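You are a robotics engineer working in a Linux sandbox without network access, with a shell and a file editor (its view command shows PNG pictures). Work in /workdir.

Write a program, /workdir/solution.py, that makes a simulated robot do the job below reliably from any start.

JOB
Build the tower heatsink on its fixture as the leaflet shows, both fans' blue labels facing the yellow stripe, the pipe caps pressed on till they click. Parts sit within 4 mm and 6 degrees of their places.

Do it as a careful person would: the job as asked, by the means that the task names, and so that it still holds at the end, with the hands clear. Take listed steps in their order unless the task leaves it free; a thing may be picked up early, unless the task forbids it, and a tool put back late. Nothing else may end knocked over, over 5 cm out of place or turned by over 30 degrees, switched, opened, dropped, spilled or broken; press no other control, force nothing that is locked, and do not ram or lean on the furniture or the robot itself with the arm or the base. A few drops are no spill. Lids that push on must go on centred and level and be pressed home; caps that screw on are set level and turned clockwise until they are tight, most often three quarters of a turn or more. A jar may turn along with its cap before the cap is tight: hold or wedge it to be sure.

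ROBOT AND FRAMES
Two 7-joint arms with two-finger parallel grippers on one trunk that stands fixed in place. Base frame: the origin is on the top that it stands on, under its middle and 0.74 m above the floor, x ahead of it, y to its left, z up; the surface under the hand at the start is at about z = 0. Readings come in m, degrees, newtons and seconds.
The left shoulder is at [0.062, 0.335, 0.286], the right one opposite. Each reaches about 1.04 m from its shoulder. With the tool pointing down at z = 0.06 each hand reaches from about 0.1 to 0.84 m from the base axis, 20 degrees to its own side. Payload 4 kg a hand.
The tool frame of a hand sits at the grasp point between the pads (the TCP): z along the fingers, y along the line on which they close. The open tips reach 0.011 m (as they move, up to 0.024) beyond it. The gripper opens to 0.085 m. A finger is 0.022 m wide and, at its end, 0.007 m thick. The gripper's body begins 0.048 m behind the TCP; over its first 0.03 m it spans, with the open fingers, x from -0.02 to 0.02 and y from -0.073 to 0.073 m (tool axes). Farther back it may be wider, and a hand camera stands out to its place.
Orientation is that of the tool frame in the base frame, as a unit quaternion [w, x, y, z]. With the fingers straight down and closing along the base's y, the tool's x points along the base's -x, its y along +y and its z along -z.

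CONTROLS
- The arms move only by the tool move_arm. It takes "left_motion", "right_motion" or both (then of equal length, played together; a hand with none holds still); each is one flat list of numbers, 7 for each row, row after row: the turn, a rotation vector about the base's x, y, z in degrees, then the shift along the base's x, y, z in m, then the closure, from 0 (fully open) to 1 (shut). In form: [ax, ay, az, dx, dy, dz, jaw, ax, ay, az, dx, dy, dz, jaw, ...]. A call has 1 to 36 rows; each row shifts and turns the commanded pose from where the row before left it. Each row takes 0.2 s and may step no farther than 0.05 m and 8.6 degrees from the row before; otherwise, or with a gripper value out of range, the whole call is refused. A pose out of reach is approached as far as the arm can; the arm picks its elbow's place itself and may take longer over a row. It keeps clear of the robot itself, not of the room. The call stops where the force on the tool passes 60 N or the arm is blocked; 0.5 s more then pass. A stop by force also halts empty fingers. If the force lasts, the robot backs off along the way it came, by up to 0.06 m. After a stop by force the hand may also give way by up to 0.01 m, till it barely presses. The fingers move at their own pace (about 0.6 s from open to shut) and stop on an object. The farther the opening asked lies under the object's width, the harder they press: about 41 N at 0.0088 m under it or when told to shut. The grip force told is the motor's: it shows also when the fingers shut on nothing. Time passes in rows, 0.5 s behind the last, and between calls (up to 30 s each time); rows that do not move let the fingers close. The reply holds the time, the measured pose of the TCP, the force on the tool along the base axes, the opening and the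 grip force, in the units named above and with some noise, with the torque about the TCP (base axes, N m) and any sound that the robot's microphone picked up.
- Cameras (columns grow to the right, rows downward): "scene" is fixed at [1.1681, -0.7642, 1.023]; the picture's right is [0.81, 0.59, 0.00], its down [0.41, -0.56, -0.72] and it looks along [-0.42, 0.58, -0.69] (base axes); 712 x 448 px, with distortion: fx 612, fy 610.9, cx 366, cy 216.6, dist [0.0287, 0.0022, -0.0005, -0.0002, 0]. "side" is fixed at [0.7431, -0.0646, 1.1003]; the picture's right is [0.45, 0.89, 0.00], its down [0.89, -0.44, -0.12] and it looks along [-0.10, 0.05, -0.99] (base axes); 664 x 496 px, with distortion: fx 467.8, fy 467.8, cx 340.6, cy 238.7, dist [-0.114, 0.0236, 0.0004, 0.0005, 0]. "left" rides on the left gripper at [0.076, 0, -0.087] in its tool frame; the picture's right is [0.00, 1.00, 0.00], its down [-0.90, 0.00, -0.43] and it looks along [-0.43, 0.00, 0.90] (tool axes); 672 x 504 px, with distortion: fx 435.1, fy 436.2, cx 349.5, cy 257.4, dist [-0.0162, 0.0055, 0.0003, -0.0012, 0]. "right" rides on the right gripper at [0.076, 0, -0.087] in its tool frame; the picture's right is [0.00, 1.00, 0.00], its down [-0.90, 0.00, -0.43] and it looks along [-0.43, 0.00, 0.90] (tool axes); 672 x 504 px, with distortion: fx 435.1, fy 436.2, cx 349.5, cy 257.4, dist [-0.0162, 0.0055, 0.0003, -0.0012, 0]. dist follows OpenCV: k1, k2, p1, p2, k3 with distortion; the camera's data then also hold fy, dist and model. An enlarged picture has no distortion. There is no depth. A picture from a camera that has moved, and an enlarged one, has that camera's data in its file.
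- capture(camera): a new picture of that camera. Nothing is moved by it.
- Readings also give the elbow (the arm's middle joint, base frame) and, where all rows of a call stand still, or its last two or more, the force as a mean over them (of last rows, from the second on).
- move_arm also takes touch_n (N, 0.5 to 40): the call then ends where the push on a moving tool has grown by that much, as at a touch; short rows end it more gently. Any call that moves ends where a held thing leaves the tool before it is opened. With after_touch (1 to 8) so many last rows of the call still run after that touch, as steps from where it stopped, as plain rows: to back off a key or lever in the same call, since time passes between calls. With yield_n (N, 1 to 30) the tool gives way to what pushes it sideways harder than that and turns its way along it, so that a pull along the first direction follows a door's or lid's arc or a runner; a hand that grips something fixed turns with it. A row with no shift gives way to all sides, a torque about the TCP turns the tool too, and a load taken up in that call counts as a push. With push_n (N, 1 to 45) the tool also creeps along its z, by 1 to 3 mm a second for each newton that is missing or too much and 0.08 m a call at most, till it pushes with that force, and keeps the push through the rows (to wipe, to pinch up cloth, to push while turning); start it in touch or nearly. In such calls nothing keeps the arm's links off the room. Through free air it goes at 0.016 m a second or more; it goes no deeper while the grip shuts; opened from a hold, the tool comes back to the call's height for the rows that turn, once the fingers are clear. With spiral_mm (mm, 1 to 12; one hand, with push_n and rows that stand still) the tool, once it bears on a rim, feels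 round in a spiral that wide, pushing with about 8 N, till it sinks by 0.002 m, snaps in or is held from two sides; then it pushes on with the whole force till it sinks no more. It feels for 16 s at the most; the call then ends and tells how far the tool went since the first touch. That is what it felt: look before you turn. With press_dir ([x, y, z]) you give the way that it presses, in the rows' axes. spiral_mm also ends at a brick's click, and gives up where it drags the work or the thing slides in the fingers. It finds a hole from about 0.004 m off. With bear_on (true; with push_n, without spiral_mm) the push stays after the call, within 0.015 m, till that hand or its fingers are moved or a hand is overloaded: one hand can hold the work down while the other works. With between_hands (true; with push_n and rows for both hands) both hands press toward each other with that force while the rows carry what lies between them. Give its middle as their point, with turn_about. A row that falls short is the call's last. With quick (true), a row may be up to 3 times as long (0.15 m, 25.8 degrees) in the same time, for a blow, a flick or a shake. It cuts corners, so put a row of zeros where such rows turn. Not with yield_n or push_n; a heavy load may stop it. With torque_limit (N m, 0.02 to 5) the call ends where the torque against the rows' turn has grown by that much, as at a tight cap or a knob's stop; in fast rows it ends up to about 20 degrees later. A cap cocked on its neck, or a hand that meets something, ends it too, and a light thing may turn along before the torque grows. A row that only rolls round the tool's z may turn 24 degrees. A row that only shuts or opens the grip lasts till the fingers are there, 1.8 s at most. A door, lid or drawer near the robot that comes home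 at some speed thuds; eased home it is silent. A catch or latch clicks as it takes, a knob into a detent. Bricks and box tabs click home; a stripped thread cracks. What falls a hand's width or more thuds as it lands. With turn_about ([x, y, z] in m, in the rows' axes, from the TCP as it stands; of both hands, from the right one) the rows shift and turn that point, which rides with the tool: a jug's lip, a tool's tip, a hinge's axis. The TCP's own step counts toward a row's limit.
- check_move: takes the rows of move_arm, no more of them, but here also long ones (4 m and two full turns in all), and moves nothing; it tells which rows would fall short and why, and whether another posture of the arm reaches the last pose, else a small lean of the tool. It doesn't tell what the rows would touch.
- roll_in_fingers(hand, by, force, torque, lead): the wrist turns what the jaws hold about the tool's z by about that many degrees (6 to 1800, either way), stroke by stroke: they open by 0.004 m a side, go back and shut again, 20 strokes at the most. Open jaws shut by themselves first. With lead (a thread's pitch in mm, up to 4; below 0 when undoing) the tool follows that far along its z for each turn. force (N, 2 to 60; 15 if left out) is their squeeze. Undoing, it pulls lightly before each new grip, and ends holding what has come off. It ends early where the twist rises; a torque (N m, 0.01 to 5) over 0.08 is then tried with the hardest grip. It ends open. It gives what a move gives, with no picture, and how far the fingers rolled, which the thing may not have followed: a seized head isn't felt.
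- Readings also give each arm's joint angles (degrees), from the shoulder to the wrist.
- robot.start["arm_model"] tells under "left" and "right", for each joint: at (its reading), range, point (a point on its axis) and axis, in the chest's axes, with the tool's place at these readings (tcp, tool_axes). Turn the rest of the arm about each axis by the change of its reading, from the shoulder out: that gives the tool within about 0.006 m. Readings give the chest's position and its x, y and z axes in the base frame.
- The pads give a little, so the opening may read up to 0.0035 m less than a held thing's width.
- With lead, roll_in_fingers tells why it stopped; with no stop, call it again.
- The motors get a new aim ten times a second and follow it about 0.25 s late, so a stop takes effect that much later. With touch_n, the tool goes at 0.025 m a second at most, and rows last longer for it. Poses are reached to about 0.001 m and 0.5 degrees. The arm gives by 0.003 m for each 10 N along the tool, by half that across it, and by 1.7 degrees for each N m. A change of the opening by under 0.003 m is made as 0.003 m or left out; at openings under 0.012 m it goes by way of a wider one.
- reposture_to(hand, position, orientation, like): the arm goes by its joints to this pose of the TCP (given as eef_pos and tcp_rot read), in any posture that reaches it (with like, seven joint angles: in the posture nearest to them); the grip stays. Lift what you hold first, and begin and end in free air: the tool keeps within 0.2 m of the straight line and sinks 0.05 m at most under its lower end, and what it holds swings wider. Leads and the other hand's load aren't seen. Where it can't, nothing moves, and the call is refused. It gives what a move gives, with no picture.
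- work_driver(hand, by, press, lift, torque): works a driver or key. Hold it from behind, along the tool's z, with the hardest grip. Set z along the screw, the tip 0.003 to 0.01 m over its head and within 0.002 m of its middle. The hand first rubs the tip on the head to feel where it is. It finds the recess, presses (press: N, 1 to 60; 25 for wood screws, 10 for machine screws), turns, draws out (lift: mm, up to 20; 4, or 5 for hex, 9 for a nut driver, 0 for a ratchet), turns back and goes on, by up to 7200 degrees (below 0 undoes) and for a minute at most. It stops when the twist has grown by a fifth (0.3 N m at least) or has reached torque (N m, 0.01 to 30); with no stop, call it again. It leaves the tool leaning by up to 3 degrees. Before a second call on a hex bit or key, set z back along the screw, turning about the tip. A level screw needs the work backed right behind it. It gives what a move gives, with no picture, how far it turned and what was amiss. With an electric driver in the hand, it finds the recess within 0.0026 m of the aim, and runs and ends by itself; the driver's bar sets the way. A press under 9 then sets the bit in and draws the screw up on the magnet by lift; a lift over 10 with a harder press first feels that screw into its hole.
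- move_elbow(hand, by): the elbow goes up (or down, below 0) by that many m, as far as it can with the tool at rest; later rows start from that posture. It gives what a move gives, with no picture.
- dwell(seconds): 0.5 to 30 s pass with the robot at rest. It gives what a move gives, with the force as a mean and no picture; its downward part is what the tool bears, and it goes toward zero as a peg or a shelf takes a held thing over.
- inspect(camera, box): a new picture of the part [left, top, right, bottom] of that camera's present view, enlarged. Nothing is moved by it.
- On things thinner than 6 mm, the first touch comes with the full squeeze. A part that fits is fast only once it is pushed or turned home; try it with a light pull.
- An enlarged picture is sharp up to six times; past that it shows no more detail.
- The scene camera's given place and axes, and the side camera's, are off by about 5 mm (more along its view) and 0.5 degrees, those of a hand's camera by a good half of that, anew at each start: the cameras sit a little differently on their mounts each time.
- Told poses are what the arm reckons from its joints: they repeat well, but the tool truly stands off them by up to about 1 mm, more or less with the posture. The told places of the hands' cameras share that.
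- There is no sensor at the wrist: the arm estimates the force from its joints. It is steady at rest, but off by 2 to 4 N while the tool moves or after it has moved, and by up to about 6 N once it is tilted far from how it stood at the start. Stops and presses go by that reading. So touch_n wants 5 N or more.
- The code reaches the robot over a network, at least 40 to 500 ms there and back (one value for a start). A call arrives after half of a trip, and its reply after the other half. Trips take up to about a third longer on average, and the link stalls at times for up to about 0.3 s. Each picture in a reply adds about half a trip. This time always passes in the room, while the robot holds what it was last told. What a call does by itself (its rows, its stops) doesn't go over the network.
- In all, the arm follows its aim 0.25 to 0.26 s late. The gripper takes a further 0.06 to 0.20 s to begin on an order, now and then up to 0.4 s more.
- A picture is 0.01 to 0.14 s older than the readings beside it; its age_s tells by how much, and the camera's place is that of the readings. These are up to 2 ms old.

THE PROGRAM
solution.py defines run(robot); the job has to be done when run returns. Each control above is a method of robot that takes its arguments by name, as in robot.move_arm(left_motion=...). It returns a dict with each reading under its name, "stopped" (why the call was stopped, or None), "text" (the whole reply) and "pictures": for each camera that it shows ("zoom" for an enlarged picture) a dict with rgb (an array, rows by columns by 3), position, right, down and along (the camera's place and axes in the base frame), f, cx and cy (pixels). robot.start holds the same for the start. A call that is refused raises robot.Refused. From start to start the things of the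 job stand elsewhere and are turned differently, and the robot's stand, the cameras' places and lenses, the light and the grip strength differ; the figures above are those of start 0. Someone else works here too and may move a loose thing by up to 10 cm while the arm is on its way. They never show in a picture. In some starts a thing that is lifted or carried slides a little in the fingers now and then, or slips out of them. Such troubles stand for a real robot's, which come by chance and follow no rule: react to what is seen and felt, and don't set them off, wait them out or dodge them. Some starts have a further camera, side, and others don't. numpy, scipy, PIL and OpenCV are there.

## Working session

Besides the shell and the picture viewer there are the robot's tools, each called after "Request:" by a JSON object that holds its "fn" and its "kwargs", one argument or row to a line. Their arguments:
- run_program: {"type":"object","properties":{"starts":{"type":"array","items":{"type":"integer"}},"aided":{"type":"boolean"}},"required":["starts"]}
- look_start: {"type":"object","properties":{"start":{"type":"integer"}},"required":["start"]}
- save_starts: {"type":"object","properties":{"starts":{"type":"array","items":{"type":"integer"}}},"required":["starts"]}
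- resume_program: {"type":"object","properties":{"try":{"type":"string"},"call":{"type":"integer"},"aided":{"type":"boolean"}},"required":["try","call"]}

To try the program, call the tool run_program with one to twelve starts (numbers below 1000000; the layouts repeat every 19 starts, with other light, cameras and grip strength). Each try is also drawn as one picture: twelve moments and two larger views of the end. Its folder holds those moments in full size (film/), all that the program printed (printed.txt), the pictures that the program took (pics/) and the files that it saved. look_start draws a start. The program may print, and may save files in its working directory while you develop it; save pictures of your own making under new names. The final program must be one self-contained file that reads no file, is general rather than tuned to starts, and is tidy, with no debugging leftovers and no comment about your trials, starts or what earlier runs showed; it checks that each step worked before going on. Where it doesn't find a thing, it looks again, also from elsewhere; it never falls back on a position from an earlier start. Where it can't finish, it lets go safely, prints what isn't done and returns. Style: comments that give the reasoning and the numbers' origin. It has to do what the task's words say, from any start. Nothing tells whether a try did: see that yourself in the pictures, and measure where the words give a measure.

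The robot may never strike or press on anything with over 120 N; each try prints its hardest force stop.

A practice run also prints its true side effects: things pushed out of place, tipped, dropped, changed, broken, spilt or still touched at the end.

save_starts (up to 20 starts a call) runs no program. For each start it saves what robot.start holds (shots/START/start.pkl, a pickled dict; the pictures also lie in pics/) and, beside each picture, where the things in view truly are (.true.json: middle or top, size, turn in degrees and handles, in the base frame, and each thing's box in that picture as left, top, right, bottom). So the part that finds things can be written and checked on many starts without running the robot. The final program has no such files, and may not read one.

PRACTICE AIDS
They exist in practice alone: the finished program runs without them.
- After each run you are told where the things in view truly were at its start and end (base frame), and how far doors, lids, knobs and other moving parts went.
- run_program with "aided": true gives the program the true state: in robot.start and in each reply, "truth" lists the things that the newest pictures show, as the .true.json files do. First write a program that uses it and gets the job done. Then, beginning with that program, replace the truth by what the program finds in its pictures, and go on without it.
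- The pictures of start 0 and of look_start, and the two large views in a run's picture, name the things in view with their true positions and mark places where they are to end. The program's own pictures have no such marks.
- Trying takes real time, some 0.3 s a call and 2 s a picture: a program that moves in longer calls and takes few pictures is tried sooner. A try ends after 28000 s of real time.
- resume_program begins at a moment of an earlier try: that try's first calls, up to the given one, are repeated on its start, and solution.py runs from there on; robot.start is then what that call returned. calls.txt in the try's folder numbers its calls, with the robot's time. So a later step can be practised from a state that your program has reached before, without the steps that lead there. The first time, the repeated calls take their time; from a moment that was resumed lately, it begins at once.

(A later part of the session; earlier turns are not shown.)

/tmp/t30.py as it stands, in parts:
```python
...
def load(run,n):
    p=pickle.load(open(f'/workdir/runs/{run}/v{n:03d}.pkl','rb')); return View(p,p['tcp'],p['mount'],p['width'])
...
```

```bash
cd /workdir; sed -n 1,250p dev/p6_job.py
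```

```text
# ------------------------------------------------------------------ the job

# The leaflet's order, with each part's place (mm) beside and above the seat of its sort.  Pipes and
# caps go in from the far end, so that the right hand always has room on its own side.
STEPS = ([(BASE, 0, 0, 0)] + [(PIPE, 0, y, 0) for y in HOLES] + [(BRACKET, 0, 0, 0), (CRADLE, 0, 0, 0)]
         + [(FIN, 0, 0, 14 * n) for n in range(5)] + [(FAN, -35, 0, 0), (FAN, 35, 0, 0), (COVER, 0, 0, 0)]
         + [(CAP, 0, y, 0) for y in HOLES])

FROM_ABOVE = attitude(180, 25)      # the camera looks straight down

# Boxes (low corner, high corner; the tower's frame) that the hand has to keep out of.
BENCH = ([-1, -1, -1], [1, 1, 0])
LEAFLET = [([-1, -0.3, 0], [-0.22 - 0.75 * z, 0.3, z]) for z in np.arange(0.02, 0.25, 0.02)]       # it leans back


class Job:
    def __init__(self, robot):
        self.left, self.right = Hand(robot, "left"), Hand(robot, "right")
        self.active = None
        self.tower = {}                         # the tower's foot on the fixture, as each arm reckons it
        self.known = defaultdict(list)          # for each kind, where loose ones were last seen
        self.done = 0                           # how many of the steps are built

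    def use(self, hand):
        if self.active not in (None, hand):
            self.active.park()
        self.active = hand

    # -------------------------------------------------------------- getting ready

    def prepare(self):
        for hand in (self.left, self.right):
            hand.set_opening(OPEN)
            hand.park()
        self.use(self.left)
        fixture = self.find_fixture(self.left)
        for hand in (self.left, self.right):
            self.use(hand)
            fixture = self.tower[hand] = self.calibrate(hand, fixture)

    def find_fixture(self, hand):
        for x, y in ((0.52, 0), (0.52, 0.2), (0.52, -0.15), (0.65, 0), (0.45, 0.08)):
            fixture = find_fixture(hand.look_from(np.array([x, y, 0]), FROM_ABOVE, 0.45))
            if fixture is not None:
                return fixture
        raise Trouble("the fixture was not found")

    def calibrate(self, hand, fixture):
        """The camera is up to 5 mm off its told place, more than any hole forgives.  Turning the
        hand over the fixture shows that error, and shifting it shows the camera's roll.
        Good pictures agree to about 0.1 mm; if they do not, all are taken again from a little aside."""
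        results = []
        for aside in (0, 0.02, -0.02):
            sightings = []
            for spin, lean, shift in ((180, 0, 0), (90, 0, 0), (0, 0, 0.06), (0, 0, -0.06), (0, 36, 0), (0, 0, 0)):
                rotation = attitude(hand.inward + spin * hand.side, lean)
                view = hand.look_from(fixture[:3, 3], rotation, 0.3, 0.055, X * (shift + aside))
                pixels = find_sockets(view, fixture)
                if pixels is not None:
                    sightings.append((view, pixels))
            if len(sightings) >= 5:
                results.append(calibrate(sightings, fixture))
                log("cal", hand.name, len(sightings), six(results[-1][0]), six(results[-1][1]), round(results[-1][2], 3))  # dev
                if results[-1][2] < 0.3:
                    break
        if results:
            hand.mount, fixture, misfit = min(results, key=lambda result: result[2])
            if misfit < 1:
                return fixture
        raise Trouble(f"the {hand.name} camera could not be calibrated on the fixture")

    # -------------------------------------------------------------- keeping clear

    def room(self, points, *more):
        """How far each point is from what has been built, and from further boxes."""
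        boxes = [([0, 0, -1], [0, 0, -1]), *more]
        for kind, *place in STEPS[:self.done]:
            top = np.array(place) * MM + Z * kind.seat
            boxes.append((top - [*kind.half, kind.height], top + [*kind.half, 0]))
        low, high = np.moveaxis(np.array(boxes), 1, 0)[:, :, None]
        points = apply(inverse(self.tower[self.active]), points)
        return np.linalg.norm(points - np.clip(points, low, high), axis=-1).min(0)

    def in_sight(self, eye, part):
        """Whether the line of sight to a part passes the tower, whose own parts are not to be taken."""
        return self.room(np.linspace(part[:3, 3], eye, 100)).min() > 0.006

    def overlap(self, tool, opening):
        """By how many mm in all the hand would cut into the tower, the bench and the leaflet."""
        balls = hand_balls(opening)
        return np.ceil(np.maximum(balls[:, 3] - self.room(apply(tool, balls[:, :3]), BENCH, *LEAFLET), 0).sum() / MM)

    # -------------------------------------------------------------- finding

    def candidates(self, kind, home, other, lost):
        """Places to try: those seen before, then what searches from ever other places turn up, beginning
        where a part was `lost`.  Gives the kind (standing or fallen), the pose, and whether it was seen clearly."""
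        while self.known[kind]:
            yield kind, self.known[kind].pop(0), True
        searches = [(home, 0, 0.29), (home, 0.06, 0.14), (home, 0, 0), (home, -0.12, 0.18), (home, -0.04, 0.42),
                    (other, 0.06, 0.2), (other, -0.08, 0.3)]
        searches = [(hand, self.tower[hand][:3, 3] + [ahead, aside * hand.side, 0]) for hand, ahead, aside in searches]
        studied = defaultdict(list)
        for hand, point in [(self.active, lost)] * (lost is not None) + searches:
            self.use(hand)
            view = hand.look_from(point * [1, 1, 0], FROM_ABOVE, 0.45)
            near = point if point is lost else None
            standing = self.sightings(kind, view, RAILS if kind is BRACKET else MAT, near)
            self.known[kind] = [T for support, T in standing if support > 0.62]
            while self.known[kind]:
                yield kind, self.known[kind].pop(0), True
            doubtful = [(kind, T) for support, T in standing if support <= 0.62][:5]
            for state in kind.fallen + [kind] * (kind is BRACKET):
                doubtful += [(state, T) for _, T in self.sightings(state, view, MAT, near)[:5]]
            for state in kind.fallen + [kind]:
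                doubtful += [(state, T) for _, T in self.sightings(state, view, FIXTURE_TOP, near)[:2]]
            doubtful = [(state, T) for state, T in doubtful
                        if all(np.linalg.norm(T[:3, 3] - before[:3, 3]) > 0.005 for before in studied[state])]
            self.use(hand)
            hand.reach(view.tool)
            for state, T in self.sift(hand, doubtful)[:4]:
                studied[state].append(T)
                yield state, T, False

    def sightings(self, kind, view, ground, near):
        """What a picture shows of this kind at that height, the clearest first and those `near` a point."""
        def allowed(part):
            on_fixture = np.linalg.norm(part[:2, 3] - self.tower[self.active][:2, 3]) < 0.11
            return (on_fixture or ground < FIXTURE_TOP) and self.in_sight(view.eye, part)

        def doubt(sighting):
            return (0 if near is None else np.linalg.norm(sighting[1][:2, 3] - near[:2])) - sighting[0]

        return sorted(find(kind, view, ground, allowed), key=doubt)

    def sift(self, hand, sightings):
        """Those sightings that an enlarged picture from the same place bears out, best first."""
        kept = []
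        for kind, seen in sightings:
            view = hand.look(seen[:3, 3], kind.half[1] + 0.035)
            fit = fit_askew(kind, [view], seen)
            log("sift", kind.name, kind.half / MM, six(seen), six(fit.pose), quality(fit), view, kind, fit)  # dev
            if fit.support > 0.75 * kind.sure[0]:
                kept.append((fit.support - kind.sure[0] + 0.3 * fit.weakest, kind, seen))
        return [sighting[1:] for sighting in sorted(kept, key=lambda sighting: -sighting[0])]

    def spot(self, kind, hand, part):
        """Looks closely where a part is thought to be, at that height.  Gives the fit and the picture."""
        view = hand.look(part[:3, 3] - Z * min(kind.height, 0.06) / 2, kind.half[1] + 0.028)
        fit = fit_near(kind, view, part, 8)
        if kind.half[0] > 0.015 and fit.support < 0.85:         # a corner may rest on a neighbour
            tilted = Fit([view], kind.outline, fit.pose, [3, 3, 3, 5, 5, 3], reaches=(3.0, 2.0, 1.0, 0.5))
            fit = tilted if tilted.support > fit.support + 0.1 else fit
        log("close", kind.name, six(fit.pose), quality(fit), view, kind, fit)  # dev
        return fit, view

    def study(self, kind, hand, seen):
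        """Measures a part from up to three sides, whatever its height and slant.  Gives its pose,
        or None if there is none, and the pictures."""
        views = []
        for spin in (0, 90, 180, 135, 45, -45):
            rotation = attitude(hand.inward + spin * hand.side, 3)
            tool = facing(seen[:3, 3], rotation, 0.32)
            if len(views) < 3 and self.in_sight((tool @ CAMERA)[:3, 3], seen) and not self.overlap(tool, OPEN):
                views.append(hand.look_from(seen[:3, 3], rotation, 0.32, kind.half[1] + 0.035))
        if len(views) < 2:
            return None, views
        fit = fit_askew(kind, views, seen)
        log("askew", kind.name, kind is not kind.standing, six(seen), len(views), six(fit.pose), quality(fit), views[0], kind, fit)  # dev
        sunk = self.tower[hand][2, 3] - FIXTURE_TOP + kind.height - fit.pose[2, 3]       # into the bench
        shade = np.mean([kind.looks_right(view, fit.pose) for view in views])       # metal glares from some sides
        if kind.matches(fit) and sunk < 0.005 and shade >= 0.5 and self.in_sight(views[0].eye, fit.pose):
            return shifted(fit.pose, Z * max(0.0, sunk)), views
        return None, views

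    def label_side(self, hand, fan):
        """A fan's pose with x pointing out of its label; None if no label shows."""
        for named in sorted((fan, fan @ HALF_TURN), key=lambda T: abs(yaw_of(T))):
            middle = apply(named, [0.0125, 0, -0.04])
            if shows_label(hand.look_from(middle, named[:3, :3] @ attitude(180, -15), 0.28, 0.06), named):
                return named
        return None

    # -------------------------------------------------------------- taking

    def holds(self, kind, hand, part):
        """Ways to take a part for which there is room, best first: its pose (named as the way
        needs it), a grip, and the tool's pose in the part's frame."""
        ways = []
        for grip in kind.grips:
            if kind.round:
                pairs = [(flat_pose(part[:3, 3], spin * hand.side), hand.inward) for spin in (0, 90, 45, -45)]
            elif kind is FAN:           # its label fixes its name, but the camera may be on either side
                pairs = [(part, yaw) for yaw in ((0, 180) if abs(wrap(yaw_of(part))) > 110 else (180, 0))]
            else:
                if kind in (LYING_PIPE, LYING_CAP):         # only the right arm can then bring it to the tower
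                    pairs = [(part, 270), (part, 90)][:2 if grip.then else hand is self.right]
                else:
                    spins = range(0, 360, 90 if kind is LYING_FAN else 180)
                    pairs = [(part @ flat_pose([0, 0, 0], spin), hand.inward) for spin in spins]
                pairs.sort(key=lambda pair: abs(wrap(yaw_of(pair[0]) + pair[1] - hand.inward)))
            ways += [(named, grip, grip.tool(yaw)) for named, yaw in pairs]
        return [(named, grip, tool) for named, grip, tool in ways if not self.overlap(named @ tool, grip.opening)]

    def take_as_seen(self, kind, hand, seen):
        """The short way, for a part that stands level on its mat; tells whether the hand now holds it."""
        ways = self.holds(kind, hand, seen)
        if not ways or np.linalg.norm(seen[:2, 3] - self.tower[hand][:2, 3]) < 0.15:
            return False
        part, grip, tool = ways[0]
        aside = X * 0.035 * kind.round      # else pipes hide each other, and a wrong height does not show
        if not hand.reach(shifted(part @ tool, Z * (grip.depth + 0.09) + aside)):
            return False
        fit, view = self.spot(kind, hand, part)
        part = fit.pose
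        if not (kind.matches(fit) and kind.looks_right(view, part)):
            return False
        if kind is FAN and not (apply(inverse(part), view.eye)[0] > 0.03 and shows_label(view, part)):
            part = self.label_side(hand, part)
        return part is not None and self.grasp(kind, hand, part, 1.5 * MM)

    def take_after_study(self, kind, hand, seen):
        """The long way, for a part that has been dropped or moved."""
        hand.withdraw(0.12, rest=0)         # before the fingers open
        part, views = self.study(kind, hand, seen)
        if kind is FAN and part is not None:
            part = self.label_side(hand, part)
        if part is None or not self.grasp(kind, hand, part, 4 * MM):
            return False
        if kind is LYING_PIPE and way_out(views, part).any():
            log("way out", way_out(views, part) / MM)  # dev
            hand.feel(shifted(hand.aim, way_out(views, part) + Z * 0.002), 3 * MM, 9)
            hand.let_go()
            raise Setback("the heat pipe had to be drawn out from under another part")
        return True

    def grasp(self, kind, hand, seen, agree):
        """Takes a part, unless a last look from just above finds it more than `agree` off or
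        something is in the fingers' way at every grip."""
        for part, grip, tool in self.holds(kind, hand, seen):
            back = part[:3, 2] * (grip.depth + 0.015)
            if not hand.reach(shifted(part @ tool, back), grip.opening):
                log("not reached", six(hand.pose), six(part @ tool))  # dev
                continue
            fit, _ = self.spot(kind, hand, part)
            again = fit.pose
            if not kind.matches(fit, 0.8) or np.linalg.norm(again[:3, 3] - part[:3, 3]) > agree:      # the fingers hide some
                return False
```

```bash
cd /workdir; sed -n 251,500p dev/p6_job.py
```

```text
            hand.settle(shifted(again @ tool, back))
            if hand.feel(again @ tool, 3 * MM, 9) and hand.offset(again @ tool)[0] > grip.short:
                log("touched at pick", six(hand.pose), six(again @ tool))  # dev
                hand.go(shifted(hand.pose, back), step=5 * MM)
                continue
            self.close_on(kind, hand, again, grip, tool)
            return True
        return False

    def close_on(self, kind, hand, part, grip, tool):
        held = inverse(hand.pose) @ part
        held[1, 3] = inverse(tool)[1, 3]        # the pads centre it
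        hand.set_opening(0)
        if abs(hand.width - grip.width) > 4 * MM:
            hand.set_opening(grip.opening)
            raise Setback(f"the fingers did not close on the {kind.name}")
        if not grip.then:
            kind, held, part = kind.standing, held @ kind.upright, part @ kind.upright
        hand.load = Load(kind, grip, held, part)

    def lay_ready(self, hand):
        """Sets the held part down where there is room for its proper grip: on the bench between the
        fixture and the leaflet, but the thin bracket jutting out over the fixture's corner."""
        load, kind, (lean, spin) = hand.load, hand.load.kind, hand.load.grip.then
        rest = pose(rotation=turn(X * -lean * hand.side) @ attitude(hand.inward + spin * hand.side)) @ load.held
        corners = np.array([[x, y, z] for x in (-1, 1) for y in (-1, 1) for z in (-1, 0)]) * [*kind.half, kind.height]
        corners = apply(rest, corners)
        if lean:
            load.hang = np.linalg.norm(corners, axis=1).max()
        rest = shifted(rest, -np.array([*corners.mean(0)[:2], corners[:, 2].min()]))
        spots = [[-0.146, aside * hand.side, -FIXTURE_TOP] for aside in (0, 0.04, 0.08)]
        places = [self.tower[hand] @ shifted(rest, spot) for spot in ([[-0.055, 0.062 * hand.side, 0]] if kind is BRACKET else spots)]
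        self.set_down(hand, min(places, key=lambda place: self.overlap(place @ inverse(load.held), load.grip.opening)))

    def pick(self, kind, lost):
        """Takes a loose part with the hand on whose side it is; gives that hand."""
        home, other = (self.left, self.right) if kind in (FIN, FAN) else (self.right, self.left)
        for state, seen, sure in self.candidates(kind, home, other, lost):
            across = (seen[1, 3] - self.tower[home][1, 3]) * other.side
            hand = other if across > 0.1 else home
            self.use(hand)
            if (sure and self.take_as_seen(state, hand, seen)) or self.take_after_study(state, hand, seen):
                hand.go(shifted(hand.aim, Z * 0.03), step=6 * MM, rest=0)       # out of the rack, clear of neighbours
                if hand.load.grip.then:
                    self.lay_ready(hand)
                    raise Setback(f"the {kind.name} had to be set down for a better grip")
                return hand
        raise Trouble(f"no loose {kind.name} was found that could be taken")

    def measure_load(self, hand, felt=False):
        """Measures how the part, which is about upright, sits in the fingers; tells whether that worked.
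        It can slide along the pads and turn between them.  With a round part one picture cannot tell a
        slide down from one sideways: it is taken to be down, unless its height has been `felt`."""
        load, kind = hand.load, hand.load.kind
        expected = hand.pose @ load.held
        view = hand.look(expected[:3, 3] - Z * min(kind.height, 0.04) / 2, 1 if kind is PIPE else kind.half[1] + 0.018)
        pads = pose(apply(view.tool, Z * 0.012), attitude(to_angles(view.tool[:3, :3], 0)[2]))
        if kind.round:
            slack = [3, 1, 0, 0.7, 2, 0] if felt else [0.3, 1, 3, 0.7, 2, 0]
            spans = dict(ry=(6, 0.2) if kind is PIPE else (15, 3), **{"x" if felt else "z": (10, 0.4)})
            reaches, blur = (1.5, 0.8, 0.5), 0.4 * MM
        else:
            slack, spans = [2, 1, 2, 2 if kind is CRADLE else 0.5, 2, 0.7], dict(x=(9, 1), z=(12, 1), ry=(12, 1))
            reaches, blur = (2.0, 1.0, 0.5), 0.7 * MM
        fit = Fit([view], kind.held_outline, view.tool @ load.held, slack, pads, reaches)
        if fit.support < 0.9 or fit.weakest < 0.7:
            guess = ranked([view], kind.held_outline, variations(fit.pose, pads, **spans), blur)[0]
            wide = Fit([view], kind.held_outline, guess, slack, pads, reaches[1:])
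            fit = wide if wide.support > fit.support + 0.03 else fit
        log("held", kind.name, six(inverse(pads) @ fit.pose @ inverse(view.tool @ load.held) @ pads), quality(fit), view, kind, fit)  # dev
        if kind.matches(fit):
            load.held = inverse(view.tool) @ fit.pose
        return kind.matches(fit)

    # -------------------------------------------------------------- putting in

    def seat(self, kind, hand, place):
        return self.tower[hand] @ pose(place + Z * kind.seat)

    def put(self, hand, place):
        """Lowers the held part to its seat by touch and lets go."""
        load, kind = hand.load, hand.load.kind
        seat, ahead = self.seat(kind, hand, place), self.tower[hand][:3, 0]
        # How high above its seat a part first meets something: the locators, the base's top, the
        # top of the fins, and for all else the pipes' tips.
        entry = {BASE: 0.008, PIPE: 0.020, FAN: 0.080}.get(kind, PIPE.seat - place[2] - kind.seat + kind.height)
        outward = ahead * np.sign(place[0]) * 2.5 * MM          # keeps a fan clear of the fins
        hover = shifted(seat, Z * (entry + 0.008) + outward)
        plain = ahead * -0.042 * (kind is PIPE)                 # a pipe's end shows badly over its bore
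        tolerance = {PIPE: 0.007, CAP: 0.007}.get(kind, 0.0035)

        def above_seat():
            return (hand.pose @ load.held)[2, 3] - seat[2, 3]

        hand.travel(shifted(hover, plain) @ inverse(load.held))
        hand.clicks, felt = 0, False
        for _ in range(4):
            if not self.measure_load(hand, felt):
                hand.go(shifted(hand.aim, Z * 0.02 - ahead * 0.03), rest=2)       # before another background
                if not self.measure_load(hand, felt):
                    raise Setback(f"the {kind.name} could not be made out in the fingers")
            hand.settle(hover @ inverse(load.held))
            if kind is FAN:
                touched = hand.lower(above_seat() - 0.016, 4 * MM)
                if not touched:
                    hand.settle(shifted(seat, Z * 0.016 + outward * 0.1) @ inverse(load.held))
                    touched = hand.lower(0.008, 1.2 * MM)
            else:
                touched = hand.lower(min(0.02, above_seat() - 0.002), 1.2 * MM)
            log("entry", touched, round(above_seat() / MM, 1), hand.reading("force"))  # dev
            if not touched and above_seat() > 0.005:
                touched = hand.lower(above_seat() - 0.003, 3 * MM)
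            if not touched:
                touched = hand.lower(above_seat() + 0.006, 0.6 * MM, 6)
            log("seat", touched, round(above_seat() / MM, 1), hand.reading("force"), six(inverse(seat) @ hand.pose @ load.held))  # dev
            if kind is PIPE and abs(above_seat() - entry) < 0.012:      # it stands on the base's top
                load.held = load.held @ pose(Z * (entry - above_seat()))
                if felt:
                    hand.move(push_n=8, spiral_mm=4, press_dir=[0, 0, -1], rest=3)
                    log("spiral", round(above_seat() / MM, 1))  # dev
                felt = True
            if above_seat() < tolerance:
                return hand.let_go()
            hand.rise(max(0.002, entry + 0.008 - above_seat()), step=4 * MM)
            hand.go(shifted(hand.aim, plain), rest=2)
        raise Setback(f"the {kind.name} would not go down to its seat")

    def press(self, hand, seat):
        """Presses a cap with the shut fingertips, harder step by step, until it clicks.  It takes up
        to 45 N, and the arm gives 0.3 mm for each newton."""
        above = pose(seat[:3, 3] + Z * (tip_reach(0) + 0.01), attitude(hand.inward))
        hand.rise(0.03)
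        for _ in range(3):
            hand.go(shifted(above, Z * 0.015), opening=0, rest=4)
            hand.settle(above)
            hand.lower(0.016, 1 * MM)
            log("on cap", round((hand.pose[2, 3] - tip_reach(0) - seat[2, 3]) / MM, 1), hand.clicks)  # dev
            start, rest = hand.pose[:3, 3], hand.reading("force")
            for _ in range(12):
                push = hand.reading("force")[2] - rest[2]
                if push > (15 if hand.clicks else 50):
                    break
                drift = (hand.pose[:3, 3] - start) * [1, 1, 0]
                hand.nudge(-Z * min(0.003, (54 - push) * 0.3 * MM) - drift, step=1.5 * MM, rest=2)
                log("press", round((hand.pose[2, 3] - tip_reach(0) - seat[2, 3]) / MM, 1), hand.reading("force"), drift / MM, hand.clicks)  # dev
            hand.nudge(Z * 0.025, step=3 * MM)
            if hand.clicks:
                return
        raise Trouble("a pipe cap did not click")

    def is_seated(self, kind, hand, place):
        """Looks whether a part sits in its place, from a second side if the first leaves doubt."""
        seat = self.seat(kind, hand, place)
        point, radius = seat[:3, 3], max(kind.half[1], 0.03) + 0.015
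        hand.withdraw(0.245, 0.05)
        hand.move(shifted(hand.aim, X * 0.03 * (kind in (PIPE, BRACKET))), opening=OPEN, rest=3)
        for side in (None, 180, hand.inward):
            view = hand.look(point, radius) if side is None else hand.look_from(point, attitude(side, 10), 0.28, radius)
            if kind.round:
                fit = fit_near(kind, view, seat, 4, kind.rim_outline)
            else:
                guess = ranked([view], kind.rim_outline, variations(seat, seat, x=(3, 0.75), y=(3, 0.75)))[0]
                fit = Fit([view], kind.rim_outline, guess, [2, 2, 1.5, 1, 1, 2])
            off = inverse(seat) @ fit.pose
            log("seated", kind.name, six(off), quality(fit), view, kind, fit)  # dev
            if (fit.support > (0.68 if kind.round else 0.55) and np.linalg.norm(off[:3, 3]) < 0.004
                    and np.linalg.norm(turn_vector(off[:3, :3])) < 6 and kind.looks_right(view, fit.pose)):
                if kind is BASE:        # its locators leave it some play, and all else goes by the base
                    shift = inverse(seat) @ Fit([view], kind.outline, seat, [2, 2, 0, 0, 0, 2]).pose
                    self.tower = {h: T @ shift for h, T in self.tower.items()}
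                return True
        return False

    # -------------------------------------------------------------- letting go and going on

    def set_down(self, hand, place):
        """Stands the held part on the bench, by touch."""
        hand.travel(shifted(place, Z * 0.035) @ inverse(hand.load.held), wary=True)
        hand.lower(0.05, 2 * MM, 6)
        hand.let_go()
        hand.nudge(-0.04 * hand.pose[:3, 2], step=5 * MM)

    def clear_away(self, hand):
        """After a trouble: a held part goes back where it came from, and the empty hand goes up."""
        if hand.load:
            try:
                hand.rise(max(0.0, CROSSING + hand.load.hang - hand.pose[2, 3]), step=8 * MM)
                self.set_down(hand, hand.load.origin)
            except Setback as setback:
                print("While putting a part back,", setback)
                if hand.load:
                    hand.lower(0.3, 4 * MM)
                    hand.let_go()
        hand.withdraw(0.25, 0.02, step=0.015)
        hand.set_opening(OPEN)

    def build(self, kind, place):
        """One step of the leaflet, begun again after a setback."""
        lost = None
        for _ in range(8):
            try:
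                hand = self.pick(kind, lost)
                self.put(hand, place)
            except Setback as setback:
                print("Setback:", setback)
                log("TROUBLE", setback, six(self.active.pose))  # dev
                hand = self.active
                lost = (hand.load.origin if hand.load else hand.pose)[:3, 3]
                over_tower = np.linalg.norm(lost[:2] - self.tower[hand][:2, 3]) < 0.12 and not hand.load
                self.clear_away(hand)
                self.known[kind] = []
                if not (over_tower and self.is_seated(kind, hand, place)):      # it may have slid home
                    continue
            if kind is CAP:
                self.press(hand, self.seat(kind, hand, place))
            if not self.is_seated(kind, hand, place):
                raise Trouble(f"the {kind.name} is not seen in its place")
            return
        raise Trouble(f"the {kind.name} could not be put in")


def run(robot):
    job = Job(robot)
    try:
        job.prepare()
        for kind, *place in STEPS:
            log("----", kind.name, place, job.active.reply["time"], job)  # dev
            job.build(kind, np.array(place) * MM)
            job.done += 1
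        print("The heatsink is built.")
    except (Trouble, robot.Refused) as trouble:
        log("FAILED", trouble)  # dev
        print(f"Not finished: {trouble}.  Not built in:", ", ".join(step[0].name for step in STEPS[job.done:]))
    if job.active:
        try:
            job.clear_away(job.active)
            job.active.park()
        except (Trouble, robot.Refused) as trouble:
            print("The hand could not be parked:", trouble)
```

```bash
cd /workdir; ls runs | tail -20; cut -c1-260 runs/050_start126/log.txt | head -120
```

```text
044_start120
044_start121
044_start122
045_start119
046_start111
047_start123
047_start124
047_start125
047_start126
047_start127
047_start128
047_start129
047_start130
047_start131
047_start132
047_start133
047_start134
048_start126
049_start126
050_start126
---- fin pack [0, 0, 0] 459.6
      mv r 462.0 [550.8 -33.8 349.6] d [-0.4  0.4 -0.4] F [-0.1 -1.2 -1.5] w 84.8 q [  8  28 -10  72 -30  73  82]  
      mv l 469.5 [522.5 288.9 338.1] d [ 0.2 -0.  -0.5] F [-0.2  2.   1. ] w 85.2 q [  3   4  -4 101   4  49  -9]  
survey fin pack [22. 52.] [436.1 350.6  19.8  -0.   -0.   -0.3] q 1.00/1.00
survey fin pack [22. 52.] [409.7 190.8  19.6   0.   -0.   -0.1] q 1.00/1.00
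survey fin pack [22. 52.] [631.4 190.3  20.1  -0.    0.   -0.1] q 0.99/1.00
survey fin pack [22. 52.] [557.6 190.3  19.6   0.    0.   -0.2] q 0.99/1.00
      mv l 477.6 [436.5 395.1 225.3] d [0.2 0.1 0.3] F [ 0.2 -0.2  0.4] w 85.2 q [-32  22  -8 100 -18  69 122]  
      mv l 482.6 [436.7 395.4 130.1] d [ 0.4  0.4 -0.6] F [0.7 1.4 1.3] w 85.2 q [-32  30  -9 108 -20  53 128] {'touch_n': 10} 
close fin pack [435.3 349.7  19.9  -0.   -0.   -0.2] q 1.00/1.00 #2
      mv l 487.2 [435.2 393.8  54.9] d [-0.3 -0.3 -0.9] F [1.5 1.  1. ] w 54.3 q [-33  39 -11 112 -20  41 131] {'touch_n': 10} 
close fin pack [435.2 349.4  19.7  -0.   -0.   -0.2] q 1.00/1.00 #3
      mv l 489.1 [434.7 393.4  55.1] d [-0.6 -0.5 -0.4] F [1.3 0.9 0.3] w 54.3 q [-33  39 -11 112 -21  41 131]  
      mv l 491.4 [434.7 393.6  32.5] d [-0.6 -0.3 -0.5] F [0.5 0.4 0.5] w 54.3 q [-33  42 -10 112 -22  38 134] {'touch_n': 9} 
      mv l 493.1 [434.8 393.8  32.7] d [-0.5 -0.1 -0.3] F [0.9 0.2 0.2] w 43.9 q [-33  42 -10 112 -22  38 134]  
      mv l 494.8 [434.7 393.6  62.2] d [-0.6 -0.3 -0.8] F [ 1.4  0.8 -2.5] w 43.9 q [-33  38 -10 112 -21  42 132]  
      mv l 500.6 [549.8  42.5 208.4] d [-0.6 -0.6 -0.4] F [ 1.4  0.  -0.8] w 43.9 q [ 10  35 -15  81 -14  57  75]  
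TRUTH 60.0 t0 [0.55, 0.0] [0.045, 0.075] | 189.0 t0 [0.55, -0.001] [0.182, 0.196]
held fin pack [-0.1  0.   0.  -0.  -0.  -0. ] q 1.00/1.00 #4
      mv l 502.6 [549.9  42.5 208.4] d [-0.5 -0.5 -0.4] F [ 1.4 -0.1 -0.8] w 43.9 q [ 10  35 -15  81 -14  57  75]  
      mv l 507.1 [550.   42.4 188.3] d [-0.4 -0.6 -0.5] F [1.  0.9 0. ] w 43.9 q [ 10  37 -15  83 -14  54  76] {'touch_n': 7} 
TRUTH 60.0 t0 [0.55, 0.0] [0.045, 0.075] | 168.0 t0 [0.55, -0.001] [0.161, 0.176]
entry False 87.4 [1.  0.9 0. ]
      mv l 513.9 [549.6  42.9 103.8] d [-0.8 -0.1 -0.6] F [1.2 0.6 0.9] w 43.9 q [ 10  44 -15  88 -16  42  81] {'touch_n': 7} 
TRUTH 60.0 t0 [0.55, 0.0] [0.045, 0.075] | 84.0 t0 [0.55, -0.001] [0.077, 0.091]
      mv l 517.4 [550.5  42.8 101.7] d [ 0.1 -0.2  6.2] F [1.1 0.9 1.7] w 43.9 q [ 10  44 -15  89 -16  42  81] {'touch_n': 6} ["stopped in row 12 (left hand): the force on the tool changed by as much as was asked; the commanded pose now lies on the row's line,
TRUTH 60.0 t0 [0.55, 0.0] [0.045, 0.075] | 82.0 t0 [0.55, -0.001] [0.075, 0.089]
seat True 0.9 [1.1 0.9 1.7] [ 0.2 -0.2  0.9 -0.  -0.   0.1]
      mv l 519.5 [550.4  42.8 101.7] d [-0.1  0.   0. ] F [0.9 1.2 0.9] w 54.0 q [ 10  44 -15  89 -16  42  81]  
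TRUTH 60.0 t0 [0.55, 0.0] [0.045, 0.075] | 81.0 t3 [0.55, -0.001] [0.073, 0.089]
      mv l 521.9 [549.6  42.2 245.5] d [-0.8 -0.6  0.5] F [ 1.1  1.2 -1.4] w 54.0 q [ 10  33 -15  78 -14  62  74]  
      mv l 524.2 [549.4  42.5 244.8] d [-1.  -0.3 -0.2] F [ 1.   1.4 -1.7] w 85.2 q [ 10  33 -15  78 -14  62  74]  
seated fin pack [-0.4 -0.1 -0.4  0.1 -0.1  0.1] q 0.91/1.00 #5
---- fin pack [0, 0, 14] 524.2
      mv l 528.1 [409.7 234.9 224.7] d [-0.1 -0.3 -0.3] F [ 0.5 -0.6  0. ] w 85.2 q [-17  14 -16 112 -22  57 104]  
      mv l 533.0 [409.  234.7 129.8] d [-0.8 -0.5 -0.7] F [1.8 1.2 1.1] w 85.2 q [-16  24 -16 121 -25  39 111] {'touch_n': 10} 
close fin pack [409.3 189.6  19.7  -0.   -0.   -0.2] q 1.00/1.00 #6
      mv l 537.6 [409.1 233.7  54.7] d [-0.3 -0.3 -0.9] F [ 1.6 -0.3  1.6] w 54.3 q [-17  36 -19 124 -28  24 117] {'touch_n': 10} 
close fin pack [410.5 189.6  19.7  -0.   -0.    0.8] q 0.06/0.00 #7
      mv l 539.4 [408.8 233.5 119.8] d [-0.3 -0.2 -0.2] F [ 1.   1.1 -0.5] w 54.3 q [-15  26 -15 122 -26  37 113]  
      mv l 542.2 [409.4 138.5 224.6] d [-0.3 -1.2 -0.4] F [ 0.7  2.2 -0.3] w 85.2 q [ 24  16  -4 104  -2  59  64]  
      mv l 543.6 [409.4 138.7 223.3] d [-0.3 -1.  -0.6] F [0.5 1.8 0.2] w 85.2 q [ 24  16  -4 104  -2  58  64] {'touch_n': 10} 
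      mv l 549.1 [460.5 190.  224.1] d [-0.3 -0.8 -0.9] F [0.7 0.1 0.5] w 85.2 q [ 31  19  15 100  -5  59 -15]  
      mv l 550.4 [460.7 190.2 223.2] d [-0.1 -0.6 -0.7] F [1.2 0.4 0.7] w 85.2 q [ 31  19  15 101  -5  59 -15] {'touch_n': 10} 
      mv l 555.9 [409.2 241.3 224.4] d [-0.5 -0.7 -0.6] F [ 1.8  0.1 -0.9] w 85.2 q [ 45  14  36 109  -7  60 -97]  
      mv l 557.2 [409.2 241.3 223.2] d [-0.5 -0.7 -0.7] F [ 0.9  0.3 -0.1] w 85.2 q [ 45  14  36 109  -7  60 -97] {'touch_n': 10} 
askew fin pack False [409.7 190.8  19.6   0.   -0.   -0.1] 3 [428.3 205.1  19.6  -0.3   0.5   1. ] q 0.42/0.00 #10
      mv l 567.3 [618.1 234.6 224.3] d [-13.4  -0.1  -0.7] F [0.7 1.7 1.1] w 85.2 q [ -6  39  -8  70 -16  72  84]  
      mv l 569.6 [631.9 234.4 224. ] d [ 0.4 -0.3 -1. ] F [0.5 0.9 0.2] w 85.2 q [ -8  41 -11  67 -16  73  94]  
      mv l 574.5 [631.7 234.3 130.9] d [ 0.2 -0.4 -0.1] F [1.8 1.4 1.2] w 85.2 q [ -8  47 -10  75 -17  61  99] {'touch_n': 10} 
close fin pack [631.3 189.3  20.   -0.    0.   -0.2] q 1.00/1.00 #11
      mv l 579.3 [631.4 233.3  56. ] d [-0.1 -0.5  0.1] F [1.1 0.3 2.3] w 54.3 q [ -8  53 -11  78 -17  52 102] {'touch_n': 10} 
close fin pack [631.3 189.5  19.9  -0.    0.   -0.2] q 1.00/1.00 #12
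      mv l 581.2 [631.4 233.3  56. ] d [-0.1 -0.7  0.2] F [1.3 0.3 2.2] w 54.3 q [ -8  53 -11  78 -17  52 102]  
      mv l 583.5 [631.1 232.8  33.7] d [-0.3 -1.2  0.4] F [0.9 0.4 0.6] w 54.3 q [ -8  55 -12  78 -17  49 103] {'touch_n': 9} 
      mv l 585.3 [631.5 232.9  34. ] d [ 0.1 -1.1  0.7] F [1.2 0.4 3.4] w 43.9 q [ -8  55 -12  78 -17  49 103]  
      mv l 587.2 [631.6 233.3  63.3] d [ 0.2 -0.7  0. ] F [ 1.7  1.4 -2. ] w 43.9 q [ -8  52 -12  78 -16  52 101]  
      mv l 591.7 [550.3  41.6 210.1] d [-0.  -0.6  0.3] F [1.3 0.7 0.2] w 43.9 q [ 12  35 -12  81 -16  57  77]  
TRUTH 60.0 t0 [0.55, 0.0] [0.045, 0.075] | 189.0 t0 [0.55, -0.001] [0.182, 0.196] | 81.0 t3 [0.55, -0.001] [0.073, 0.089]
held fin pack [0.3 0.  0.3 0.  0.  0.1] q 1.00/1.00 #13
      mv l 593.7 [550.3  41.6 210.1] d [-0.  -0.9 -0. ] F [1.3 0.5 0.3] w 43.9 q [ 12  35 -12  81 -16  57  77]  
      mv l 595.2 [550.3  43.3 209.9] d [-0.   0.8 -0.2] F [ 1.5 -0.2 -0.1] w 43.9 q [ 12  35 -12  81 -16  57  77]  
TRUTH 60.0 t0 [0.55, 0.0] [0.045, 0.075] | 189.0 t0 [0.55, 0.0] [0.182, 0.196] | 81.0 t3 [0.55, -0.001] [0.073, 0.089]
      mv l 596.7 [550.   41.6 209.9] d [-0.3 -0.9 -0.2] F [ 1.8  0.  -1. ] w 43.9 q [ 12  35 -12  81 -16  57  77]  
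TRUTH 60.0 t0 [0.55, 0.0] [0.045, 0.075] | 189.0 t0 [0.55, -0.001] [0.182, 0.196] | 81.0 t3 [0.55, -0.001] [0.073, 0.089]
      mv l 598.1 [550.4  43.1 210.7] d [0.1 0.6 0.6] F [ 1.4 -0.3 -1.3] w 43.9 q [ 12  35 -12  81 -16  57  77]  
TRUTH 60.0 t0 [0.55, 0.0] [0.045, 0.075] | 190.0 t0 [0.55, 0.0] [0.183, 0.197] | 81.0 t3 [0.55, -0.001] [0.073, 0.089]
      mv l 602.6 [550.3  42.9 190.2] d [-0.   0.4  0.1] F [ 1.6  0.8 -0.1] w 43.9 q [ 12  36 -12  83 -17  54  78] {'touch_n': 7} 
TRUTH 60.0 t0 [0.55, 0.0] [0.045, 0.075] | 169.0 t0 [0.55, 0.0] [0.162, 0.176] | 81.0 t3 [0.55, -0.001] [0.073, 0.089]
entry False 74.0 [ 1.6  0.8 -0.1]
      mv l 608.5 [549.9  42.6 117.7] d [-0.4  0.1 -1.5] F [1.8 0.3 0.4] w 43.9 q [ 11  42 -13  88 -17  44  81] {'touch_n': 7} 
TRUTH 60.0 t0 [0.55, 0.0] [0.045, 0.075] | 97.0 t0 [0.55, 0.0] [0.09, 0.104] | 81.0 t3 [0.55, -0.001] [0.073, 0.089]
      mv l 611.3 [551.2  42.6 116.7] d [0.9 0.1 5. ] F [1.1 1.8 3.3] w 43.9 q [ 11  42 -13  88 -17  44  81] {'touch_n': 6} ["stopped in row 9 (left hand): the force on the tool changed by as much as was asked; the commanded pose now lies on the row's line, as 
TRUTH 60.0 t1 [0.55, 0.0] [0.044, 0.076] | 96.0 t0 [0.551, 0.0] [0.089, 0.103] | 81.0 t2 [0.551, -0.001] [0.073, 0.089]
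seat True 0.6 [1.1 1.8 3.3] [ 0.7  0.1  0.6 -0.  -0.  -0.2]
      mv l 613.4 [550.1  42.3 116.3] d [-1.1 -0.3 -0.4] F [1.5 1.4 1.4] w 54.0 q [ 11  42 -13  88 -17  44  81]  
TRUTH 60.0 t0 [0.55, 0.0] [0.045, 0.075] | 95.0 t3 [0.55, 0.0] [0.087, 0.103] | 81.0 t3 [0.55, -0.001] [0.073, 0.089]
      mv l 615.7 [549.2  42.7 244.9] d [-0.9  0.4 -0.1] F [ 1.   0.6 -1.2] w 54.0 q [ 11  33 -13  78 -15  62  74]  
      mv l 618.0 [549.2  42.8 244.5] d [-0.9  0.5 -0.5] F [ 1.5  0.4 -0.6] w 85.2 q [ 12  33 -13  78 -15  62  74]  
seated fin pack [-0.7  0.2 -0.5  0.  -0.1  0.3] q 0.97/1.00 #14
---- fin pack [0, 0, 28] 618.0
      mv l 621.4 [557.  234.6 225. ] d [-0.7 -0.1  0. ] F [ 1.3 -0.1 -0.1] w 85.2 q [-10  31 -12  85 -18  65  97]  
      mv l 626.4 [556.9 234.9 129.6] d [-0.8  0.2 -0.9] F [1.9 0.8 0.9] w 85.2 q [-11  38 -13  92 -18  51 102] {'touch_n': 10} 
close fin pack [557.3 189.7  19.7   0.    0.   -0.2] q 1.00/1.00 #15
      mv l 630.9 [556.7 234.6  54.2] d [-0.8  0.5 -1.4] F [1.8 1.1 0.7] w 54.3 q [-11  46 -14  95 -18  42 105] {'touch_n': 10} 
close fin pack [557.1 189.4  19.7   0.   -0.   -0.2] q 1.00/1.00 #16
      mv l 632.7 [556.7 234.6  54.4] d [-0.5  0.7 -1.2] F [1.9 1.  0.6] w 54.3 q [-11  46 -14  95 -18  42 105]  
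      mv l 633.9 [557.4 233.6  55.4] d [ 0.2 -0.3 -0.2] F [ 0.6  1.6 -0.2] w 54.3 q [-10  46 -12  95 -20  42 107]  
      mv l 636.2 [557.2 234.   32.3] d [-0.   0.1 -0.8] F [0.8 1.5 1.1] w 54.3 q [-11  48 -13  95 -20  39 108] {'touch_n': 9} 
      mv l 637.9 [557.  233.9  32.9] d [-0.2  0.  -0.2] F [1.6 0.9 0.1] w 43.9 q [-11  48 -13  96 -20  39 107]  
      mv l 639.6 [556.5 234.1  63.2] d [-0.7  0.2  0.1] F [ 0.5  0.4 -1.7] w 43.9 q [-10  45 -13  95 -19  43 106]  
      mv l 644.0 [550.3  43.  208.7] d [-0.1 -0.5  0.1] F [ 1.3  1.5 -0.3] w 43.9 q [ 11  35 -13  82 -15  56  76]  
TRUTH 60.0 t0 [0.55, 0.0] [0.045, 0.075] | 95.0 t3 [0.55, 0.0] [0.087, 0.103] | 189.0 t0 [0.55, -0.001] [0.181, 0.196] | 81.0 t3 [0.55, -0.001] [0.073, 0.089]
held fin pack [ 0.4 -0.1  0.3 -0.  -0.1  0.8] q 0.99/1.00 #17
      mv l 646.0 [550.   43.8 209. ] d [-0.2 -0.1  0.2] F [ 1.7  1.6 -1.1] w 43.9 q [ 11  35 -13  82 -16  56  75]  
TRUTH 60.0 t0 [0.55, 0.0] [0.045, 0.075] | 95.0 t3 [0.55, 0.0] [0.087, 0.103] | 189.0 t0 [0.55, 0.0] [0.182, 0.196] | 81.0 t3 [0.55, -0.001] [0.073, 0.089]
      mv l 650.4 [550.5  44.1 188.3] d [ 0.3  0.2 -0.5] F [1.  1.8 0.8] w 43.9 q [ 11  36 -13  84 -16  53  76] {'touch_n': 7} 
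TRUTH 60.0 t0 [0.55, 0.0] [0.045, 0.075] | 95.0 t3 [0.55, 0.0] [0.087, 0.103] | 168.0 t0 [0.55, 0.0] [0.161, 0.175] | 81.0 t3 [0.55, -0.001] [0.073, 0.089]
entry False 59.3 [1.  1.8 0.8]
      mv l 655.3 [549.9  44.1 131.1] d [-0.3  0.2 -1.4] F [0.8 1.5 1. ] w 43.9 q [ 10  41 -14  88 -16  45  79] {'touch_n': 7} 
TRUTH 60.0 t0 [0.55, 0.0] [0.045, 0.075] | 95.0 t3 [0.55, 0.0] [0.087, 0.103] | 111.0 t0 [0.55, 0.0] [0.104, 0.119] | 81.0 t3 [0.55, -0.001] [0.073, 0.089]
      mv l 658.7 [550.5  43.7 129.7] d [ 0.3 -0.2  5.3] F [2.3 1.3 1.4] w 43.9 q [ 10  41 -15  88 -16  45  79] {'touch_n': 6} ["stopped in row 12 (left hand): the force on the tool changed by as much as was asked; the commanded pose now lies on the row's line,
TRUTH 60.0 t1 [0.55, -0.001] [0.045, 0.076] | 95.0 t3 [0.55, -0.001] [0.087, 0.103] | 110.0 t0 [0.551, -0.001] [0.103, 0.117] | 81.0 t3 [0.55, -0.001] [0.073, 0.089]
seat True 0.9 [2.3 1.3 1.4] [ 0.5 -0.2  0.9 -0.1 -0.1  0.2]
      mv l 660.8 [550.6  43.8 128.8] d [ 0.1  0.1 -0.9] F [3.  1.2 0.7] w 54.0 q [ 10  41 -15  88 -16  45  79]  
TRUTH 60.0 t0 [0.55, -0.001] [0.045, 0.075] | 95.0 t3 [0.55, -0.001] [0.086, 0.103] | 109.0 t3 [0.549, 0.0] [0.101, 0.117] | 81.0 t3 [0.55, -0.001] [0.072, 0.089]
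      mv l 663.0 [550.3  43.8 245.1] d [-0.3  0.   0.1] F [ 1.   0.7 -0.7] w 54.0 q [ 10  33 -14  78 -14  61  73]  
      mv l 665.3 [550.3  43.8 244.8] d [-0.3  0.  -0.2] F [ 1.1  0.7 -0.9] w 84.8 q [ 10  33 -14  79 -14  61  73]  
seated fin pack [-1.  -0.1 -0.2  0.  -0.1  0. ] q 0.94/1.00 #18
---- fin pack [0, 0, 42] 665.3
      mv l 669.1 [482.9 235.6 224.7] d [-0.7  0.5 -0.3] F [ 1.8 -0.2  0.3] w 84.8 q [-13  22 -14 100 -19  60  99]  
      mv l 674.0 [483.1 235.2 129.2] d [-0.5  0.1 -1.6] F [1.5 0.6 1. ] w 84.8 q [-13  31 -15 107 -20  44 105] {'touch_n': 10} 
close fin pack [483.4 189.6  19.8   0.   -0.   -0.2] q 1.00/1.00 #19
      mv l 678.8 [483.  233.4  54.3] d [-0.5 -0.6 -1.4] F [0.4 0.2 1.3] w 54.0 q [-13  40 -16 110 -22  33 109] {'touch_n': 10} 
close fin pack [483.2 189.6  19.8   0.   -0.   -0.2] q 1.00/1.00 #20
      mv l 680.5 [482.9 233.3  54.3] d [-0.4 -0.7 -1.4] F [0.5 0.1 1.3] w 54.0 q [-13  40 -16 110 -22  33 109]  
      mv l 681.6 [483.1 233.3  55.4] d [-0.2 -0.7 -0.3] F [1.  0.3 1.2] w 54.0 q [-13  40 -16 110 -21  33 109]  
      mv l 684.0 [483.6 233.9  36. ] d [ 0.2 -0.1  2.8] F [1.3 0.9 8.5] w 54.3 q [-14  43 -16 110 -21  30 110] {'touch_n': 9} 
      mv l 685.9 [484.5 234.3  37. ] d [0.9 0.4 1. ] F [-0.2  2.4 12.5] w 43.9 q [-14  43 -16 110 -21  31 110]  
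      mv l 687.8 [483.5 234.4  62.7] d [-0.1  0.5 -3.3] F [ 0.6  0.4 -1. ] w 43.9 q [-14  40 -16 110 -20  35 109]  
```

```bash
cd /workdir; ls start0 start0/pics shots | head -60; python3 -c "
import json
t=json.load(open('shots/0/pics/000_scene.true.json')) if __import__('os').path.exists('shots/0/pics/000_scene.true.json') else None
print(t)" | cut -c1-5000
```

```text
shots:
0
1
10
11
12
13
14
15
16
17
18
2
3
4
5
6
7
8
9

start0:
pics

start0/pics:
000_left.json
000_left.png
000_right.json
000_right.png
000_scene.json
000_scene.png
000_side.json
000_side.png
{'time_s': 0.0, 'things': [{'name': 'base block', 'centre': [0.635, -0.195, 0.018], 'size': [0.084, 0.038, 0.024], 'yaw': 90.0, 'tilt': 0, 'foot_top_z': [0.006, 0.03], 'box': [299, 283, 340, 325]}, {'name': 'spring bracket', 'centre': [0.56, -0.195, 0.021], 'size': [0.128, 0.038, 0.014], 'yaw': 90.0, 'tilt': 0, 'foot_top_z': [0.014, 0.028], 'box': [266, 265, 316, 311]}, {'name': 'fan cradle', 'centre': [0.445, -0.19, 0.021], 'size': [0.104, 0.104, 0.03], 'yaw': 90.0, 'tilt': 0, 'foot_top_z': [0.006, 0.036], 'box': [220, 234, 287, 286]}, {'name': 'tower fan', 'centre': [0.634, 0.378, 0.046], 'size': [0.08, 0.025, 0.08], 'yaw': 91.0, 'tilt': 0, 'foot_top_z': [0.006, 0.086], 'box': [447, 131, 474, 174]}, {'name': 'tower fan', 'centre': [0.549, 0.377, 0.046], 'size': [0.08, 0.025, 0.08], 'yaw': 91.0, 'tilt': 0, 'foot_top_z': [0.006, 0.086], 'box': [419, 121, 445, 161]}, {'name': 'fin pack', 'centre': [0.648, 0.219, 0.013], 'size': [0.104, 0.044, 0.014], 'yaw': 91.0, 'tilt': 0, 'foot_top_z': [0.006, 0.02], 'box': [412, 181, 450, 216]}, {'name': 'fin pack', 'centre': [0.574, 0.217, 0.013], 'size': [0.104, 0.044, 0.014], 'yaw': 91.0, 'tilt': 0, 'foot_top_z': [0.006, 0.02], 'box': [387, 170, 424, 203]}, {'name': 'fin pack',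 'centre': [0.5, 0.216, 0.013], 'size': [0.104, 0.044, 0.014], 'yaw': 91.0, 'tilt': 0, 'foot_top_z': [0.006, 0.02], 'box': [362, 160, 399, 192]}, {'name': 'fin pack', 'centre': [0.426, 0.215, 0.013], 'size': [0.104, 0.044, 0.014], 'yaw': 91.0, 'tilt': 0, 'foot_top_z': [0.006, 0.02], 'box': [339, 150, 376, 181]}, {'name': 'fin pack', 'centre': [0.449, 0.375, 0.013], 'size': [0.104, 0.044, 0.014], 'yaw': 91.0, 'tilt': 0, 'foot_top_z': [0.006, 0.02], 'box': [383, 124, 417, 152]}, {'name': 'top cover', 'centre': [0.46, -0.35, 0.015], 'size': [0.104, 0.104, 0.018], 'yaw': 90.0, 'tilt': 0, 'foot_top_z': [0.006, 0.024], 'box': [167, 286, 240, 344]}, {'name': 'short heat pipe', 'centre': [0.57, -0.41, 0.082], 'size': [0.008, 0.008, 0.152], 'yaw': 90.0, 'tilt': 0, 'foot_top_z': [0.006, 0.158], 'box': [206, 316, 222, 360]}, {'name': 'short heat pipe', 'centre': [0.57, -0.37, 0.082], 'size': [0.008, 0.008, 0.152], 'yaw': 90.0, 'tilt': 0, 'foot_top_z': [0.006, 0.158], 'box': [222, 301, 238, 346]}, {'name': 'short heat pipe', 'centre': [0.57, -0.33, 0.082], 'size': [0.008, 0.008, 0.152], 'yaw': 90.0, 'tilt': 0, 'foot_top_z': [0.006, 0.158], 'box': [238, 287, 252, 332]}, {'name': 'short heat pipe', 'centre': [0.57, -0.29, 0.082], 'size': [0.008, 0.008, 0.152], 'yaw': 90.0, 'tilt': 0, 'foot_top_z': [0.006, 0.158], 'box': [254, 273, 266, 318]}, {'name': 'pipe cap', 'centre': [0.635, -0.41, 0.017], 'size': [0.016, 0.016, 0.021], 'yaw': 90.0, 'tilt': 0, 'foot_top_z': [0.006, 0.027], 'box': [241, 373, 251, 386]}]}
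```

```bash
cd /workdir; for d in runs/047_start*; do echo "$d: $(awk '/^---- /{k=$2" "$3} /^seat /{ if (k ~ /fin|cradle|bracket|cover/) printf "%s:%s ", substr(k,1,5), $3}' $d/log.txt)"; done; python3 - <<'E'
import json,glob,collections
c=collections.Counter()
for f in glob.glob('/workdir/shots/*/pics/000_scene.true.json'):
    for t in json.load(open(f))['things']: c[(t['name'],tuple(t.get('size',[])))]+=1
for k,v in c.items(): print(k,v)
E
ls runs/050_start126 | head -50
```

```text
runs/047_start123: sprin:-0.2 fan c:-0.1 fin p:0.9 fin p:0.3 fin p:0.6 fin p:0.5 fin p:-1.8 top c:-1.4 
runs/047_start124: sprin:0.8 fan c:0.3 fin p:0.8 fin p:0.9 fin p:1.1 fin p:1.2 fin p:1.0 top c:1.2 
runs/047_start125: sprin:0.1 fan c:0.2 fin p:1.1 fin p:1.1 fin p:1.2 fin p:-1.4 fin p:-1.3 top c:-1.4 
runs/047_start126: sprin:0.4 fan c:-0.0 fin p:0.8 fin p:1.1 fin p:0.6 fin p:0.9 fin p:0.8 top c:0.9 
runs/047_start127: sprin:0.1 fan c:0.0 fin p:0.7 fin p:0.6 fin p:1.0 fin p:1.0 fin p:1.0 top c:0.9 
runs/047_start128: sprin:0.1 fan c:0.1 fin p:1.1 fin p:-0.3 fin p:0.4 fin p:-0.1 fin p:-2.1 top c:-1.3 
runs/047_start129: sprin:0.2 fan c:-0.1 fin p:2.0 fin p:1.9 fin p:2.0 fin p:2.0 fin p:2.0 top c:1.1 
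runs/047_start130: sprin:0.5 fan c:0.7 fin p:1.4 fin p:1.7 fin p:1.6 fin p:1.5 fin p:1.8 top c:1.6 
runs/047_start131: sprin:0.1 fan c:0.1 fin p:1.0 fin p:-1.9 fin p:-1.7 fin p:-1.5 fin p:-1.1 top c:-1.1 
runs/047_start132: sprin:2.2 fan c:0.3 fin p:1.4 fin p:1.5 fin p:1.3 fin p:1.2 fin p:1.5 top c:1.2 
runs/047_start133: sprin:0.6 fan c:-0.2 fin p:1.3 fin p:1.4 fin p:1.4 fin p:1.5 fin p:1.4 top c:1.2 
runs/047_start134: sprin:0.3 fan c:0.0 fin p:0.7 fin p:-0.3 fin p:0.4 fin p:0.4 fin p:0.4 top c:-1.4 
('base block', (0.084, 0.038, 0.024)) 19
('spring bracket', (0.128, 0.038, 0.014)) 19
('fan cradle', (0.104, 0.104, 0.03)) 19
('tower fan', (0.08, 0.025, 0.08)) 38
('fin pack', (0.104, 0.044, 0.014)) 95
('top cover', (0.104, 0.104, 0.018)) 19
('short heat pipe', (0.008, 0.008, 0.152)) 76
('pipe cap', (0.016, 0.016, 0.021)) 19
calls.txt
film
film.png
log.txt
o002_close.jpg
o003_close.jpg
o004_held.jpg
o005_seated.jpg
o006_close.jpg
o007_close.jpg
o010_askew.jpg
o011_close.jpg
o012_close.jpg
o013_held.jpg
o014_seated.jpg
o015_close.jpg
o016_close.jpg
o017_held.jpg
o018_seated.jpg
o019_close.jpg
o020_close.jpg
o021_held.jpg
o022_seated.jpg
pics
printed.txt
solution.py
state.pkl
v001.pkl
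v002.pkl
v003.pkl
v004.pkl
v005.pkl
v006.pkl
v007.pkl
v008.pkl
v009.pkl
v010.pkl
v011.pkl
v012.pkl
v013.pkl
v014.pkl
v015.pkl
v016.pkl
v017.pkl
v018.pkl
v019.pkl
v020.pkl
v021.pkl
v022.pkl
```

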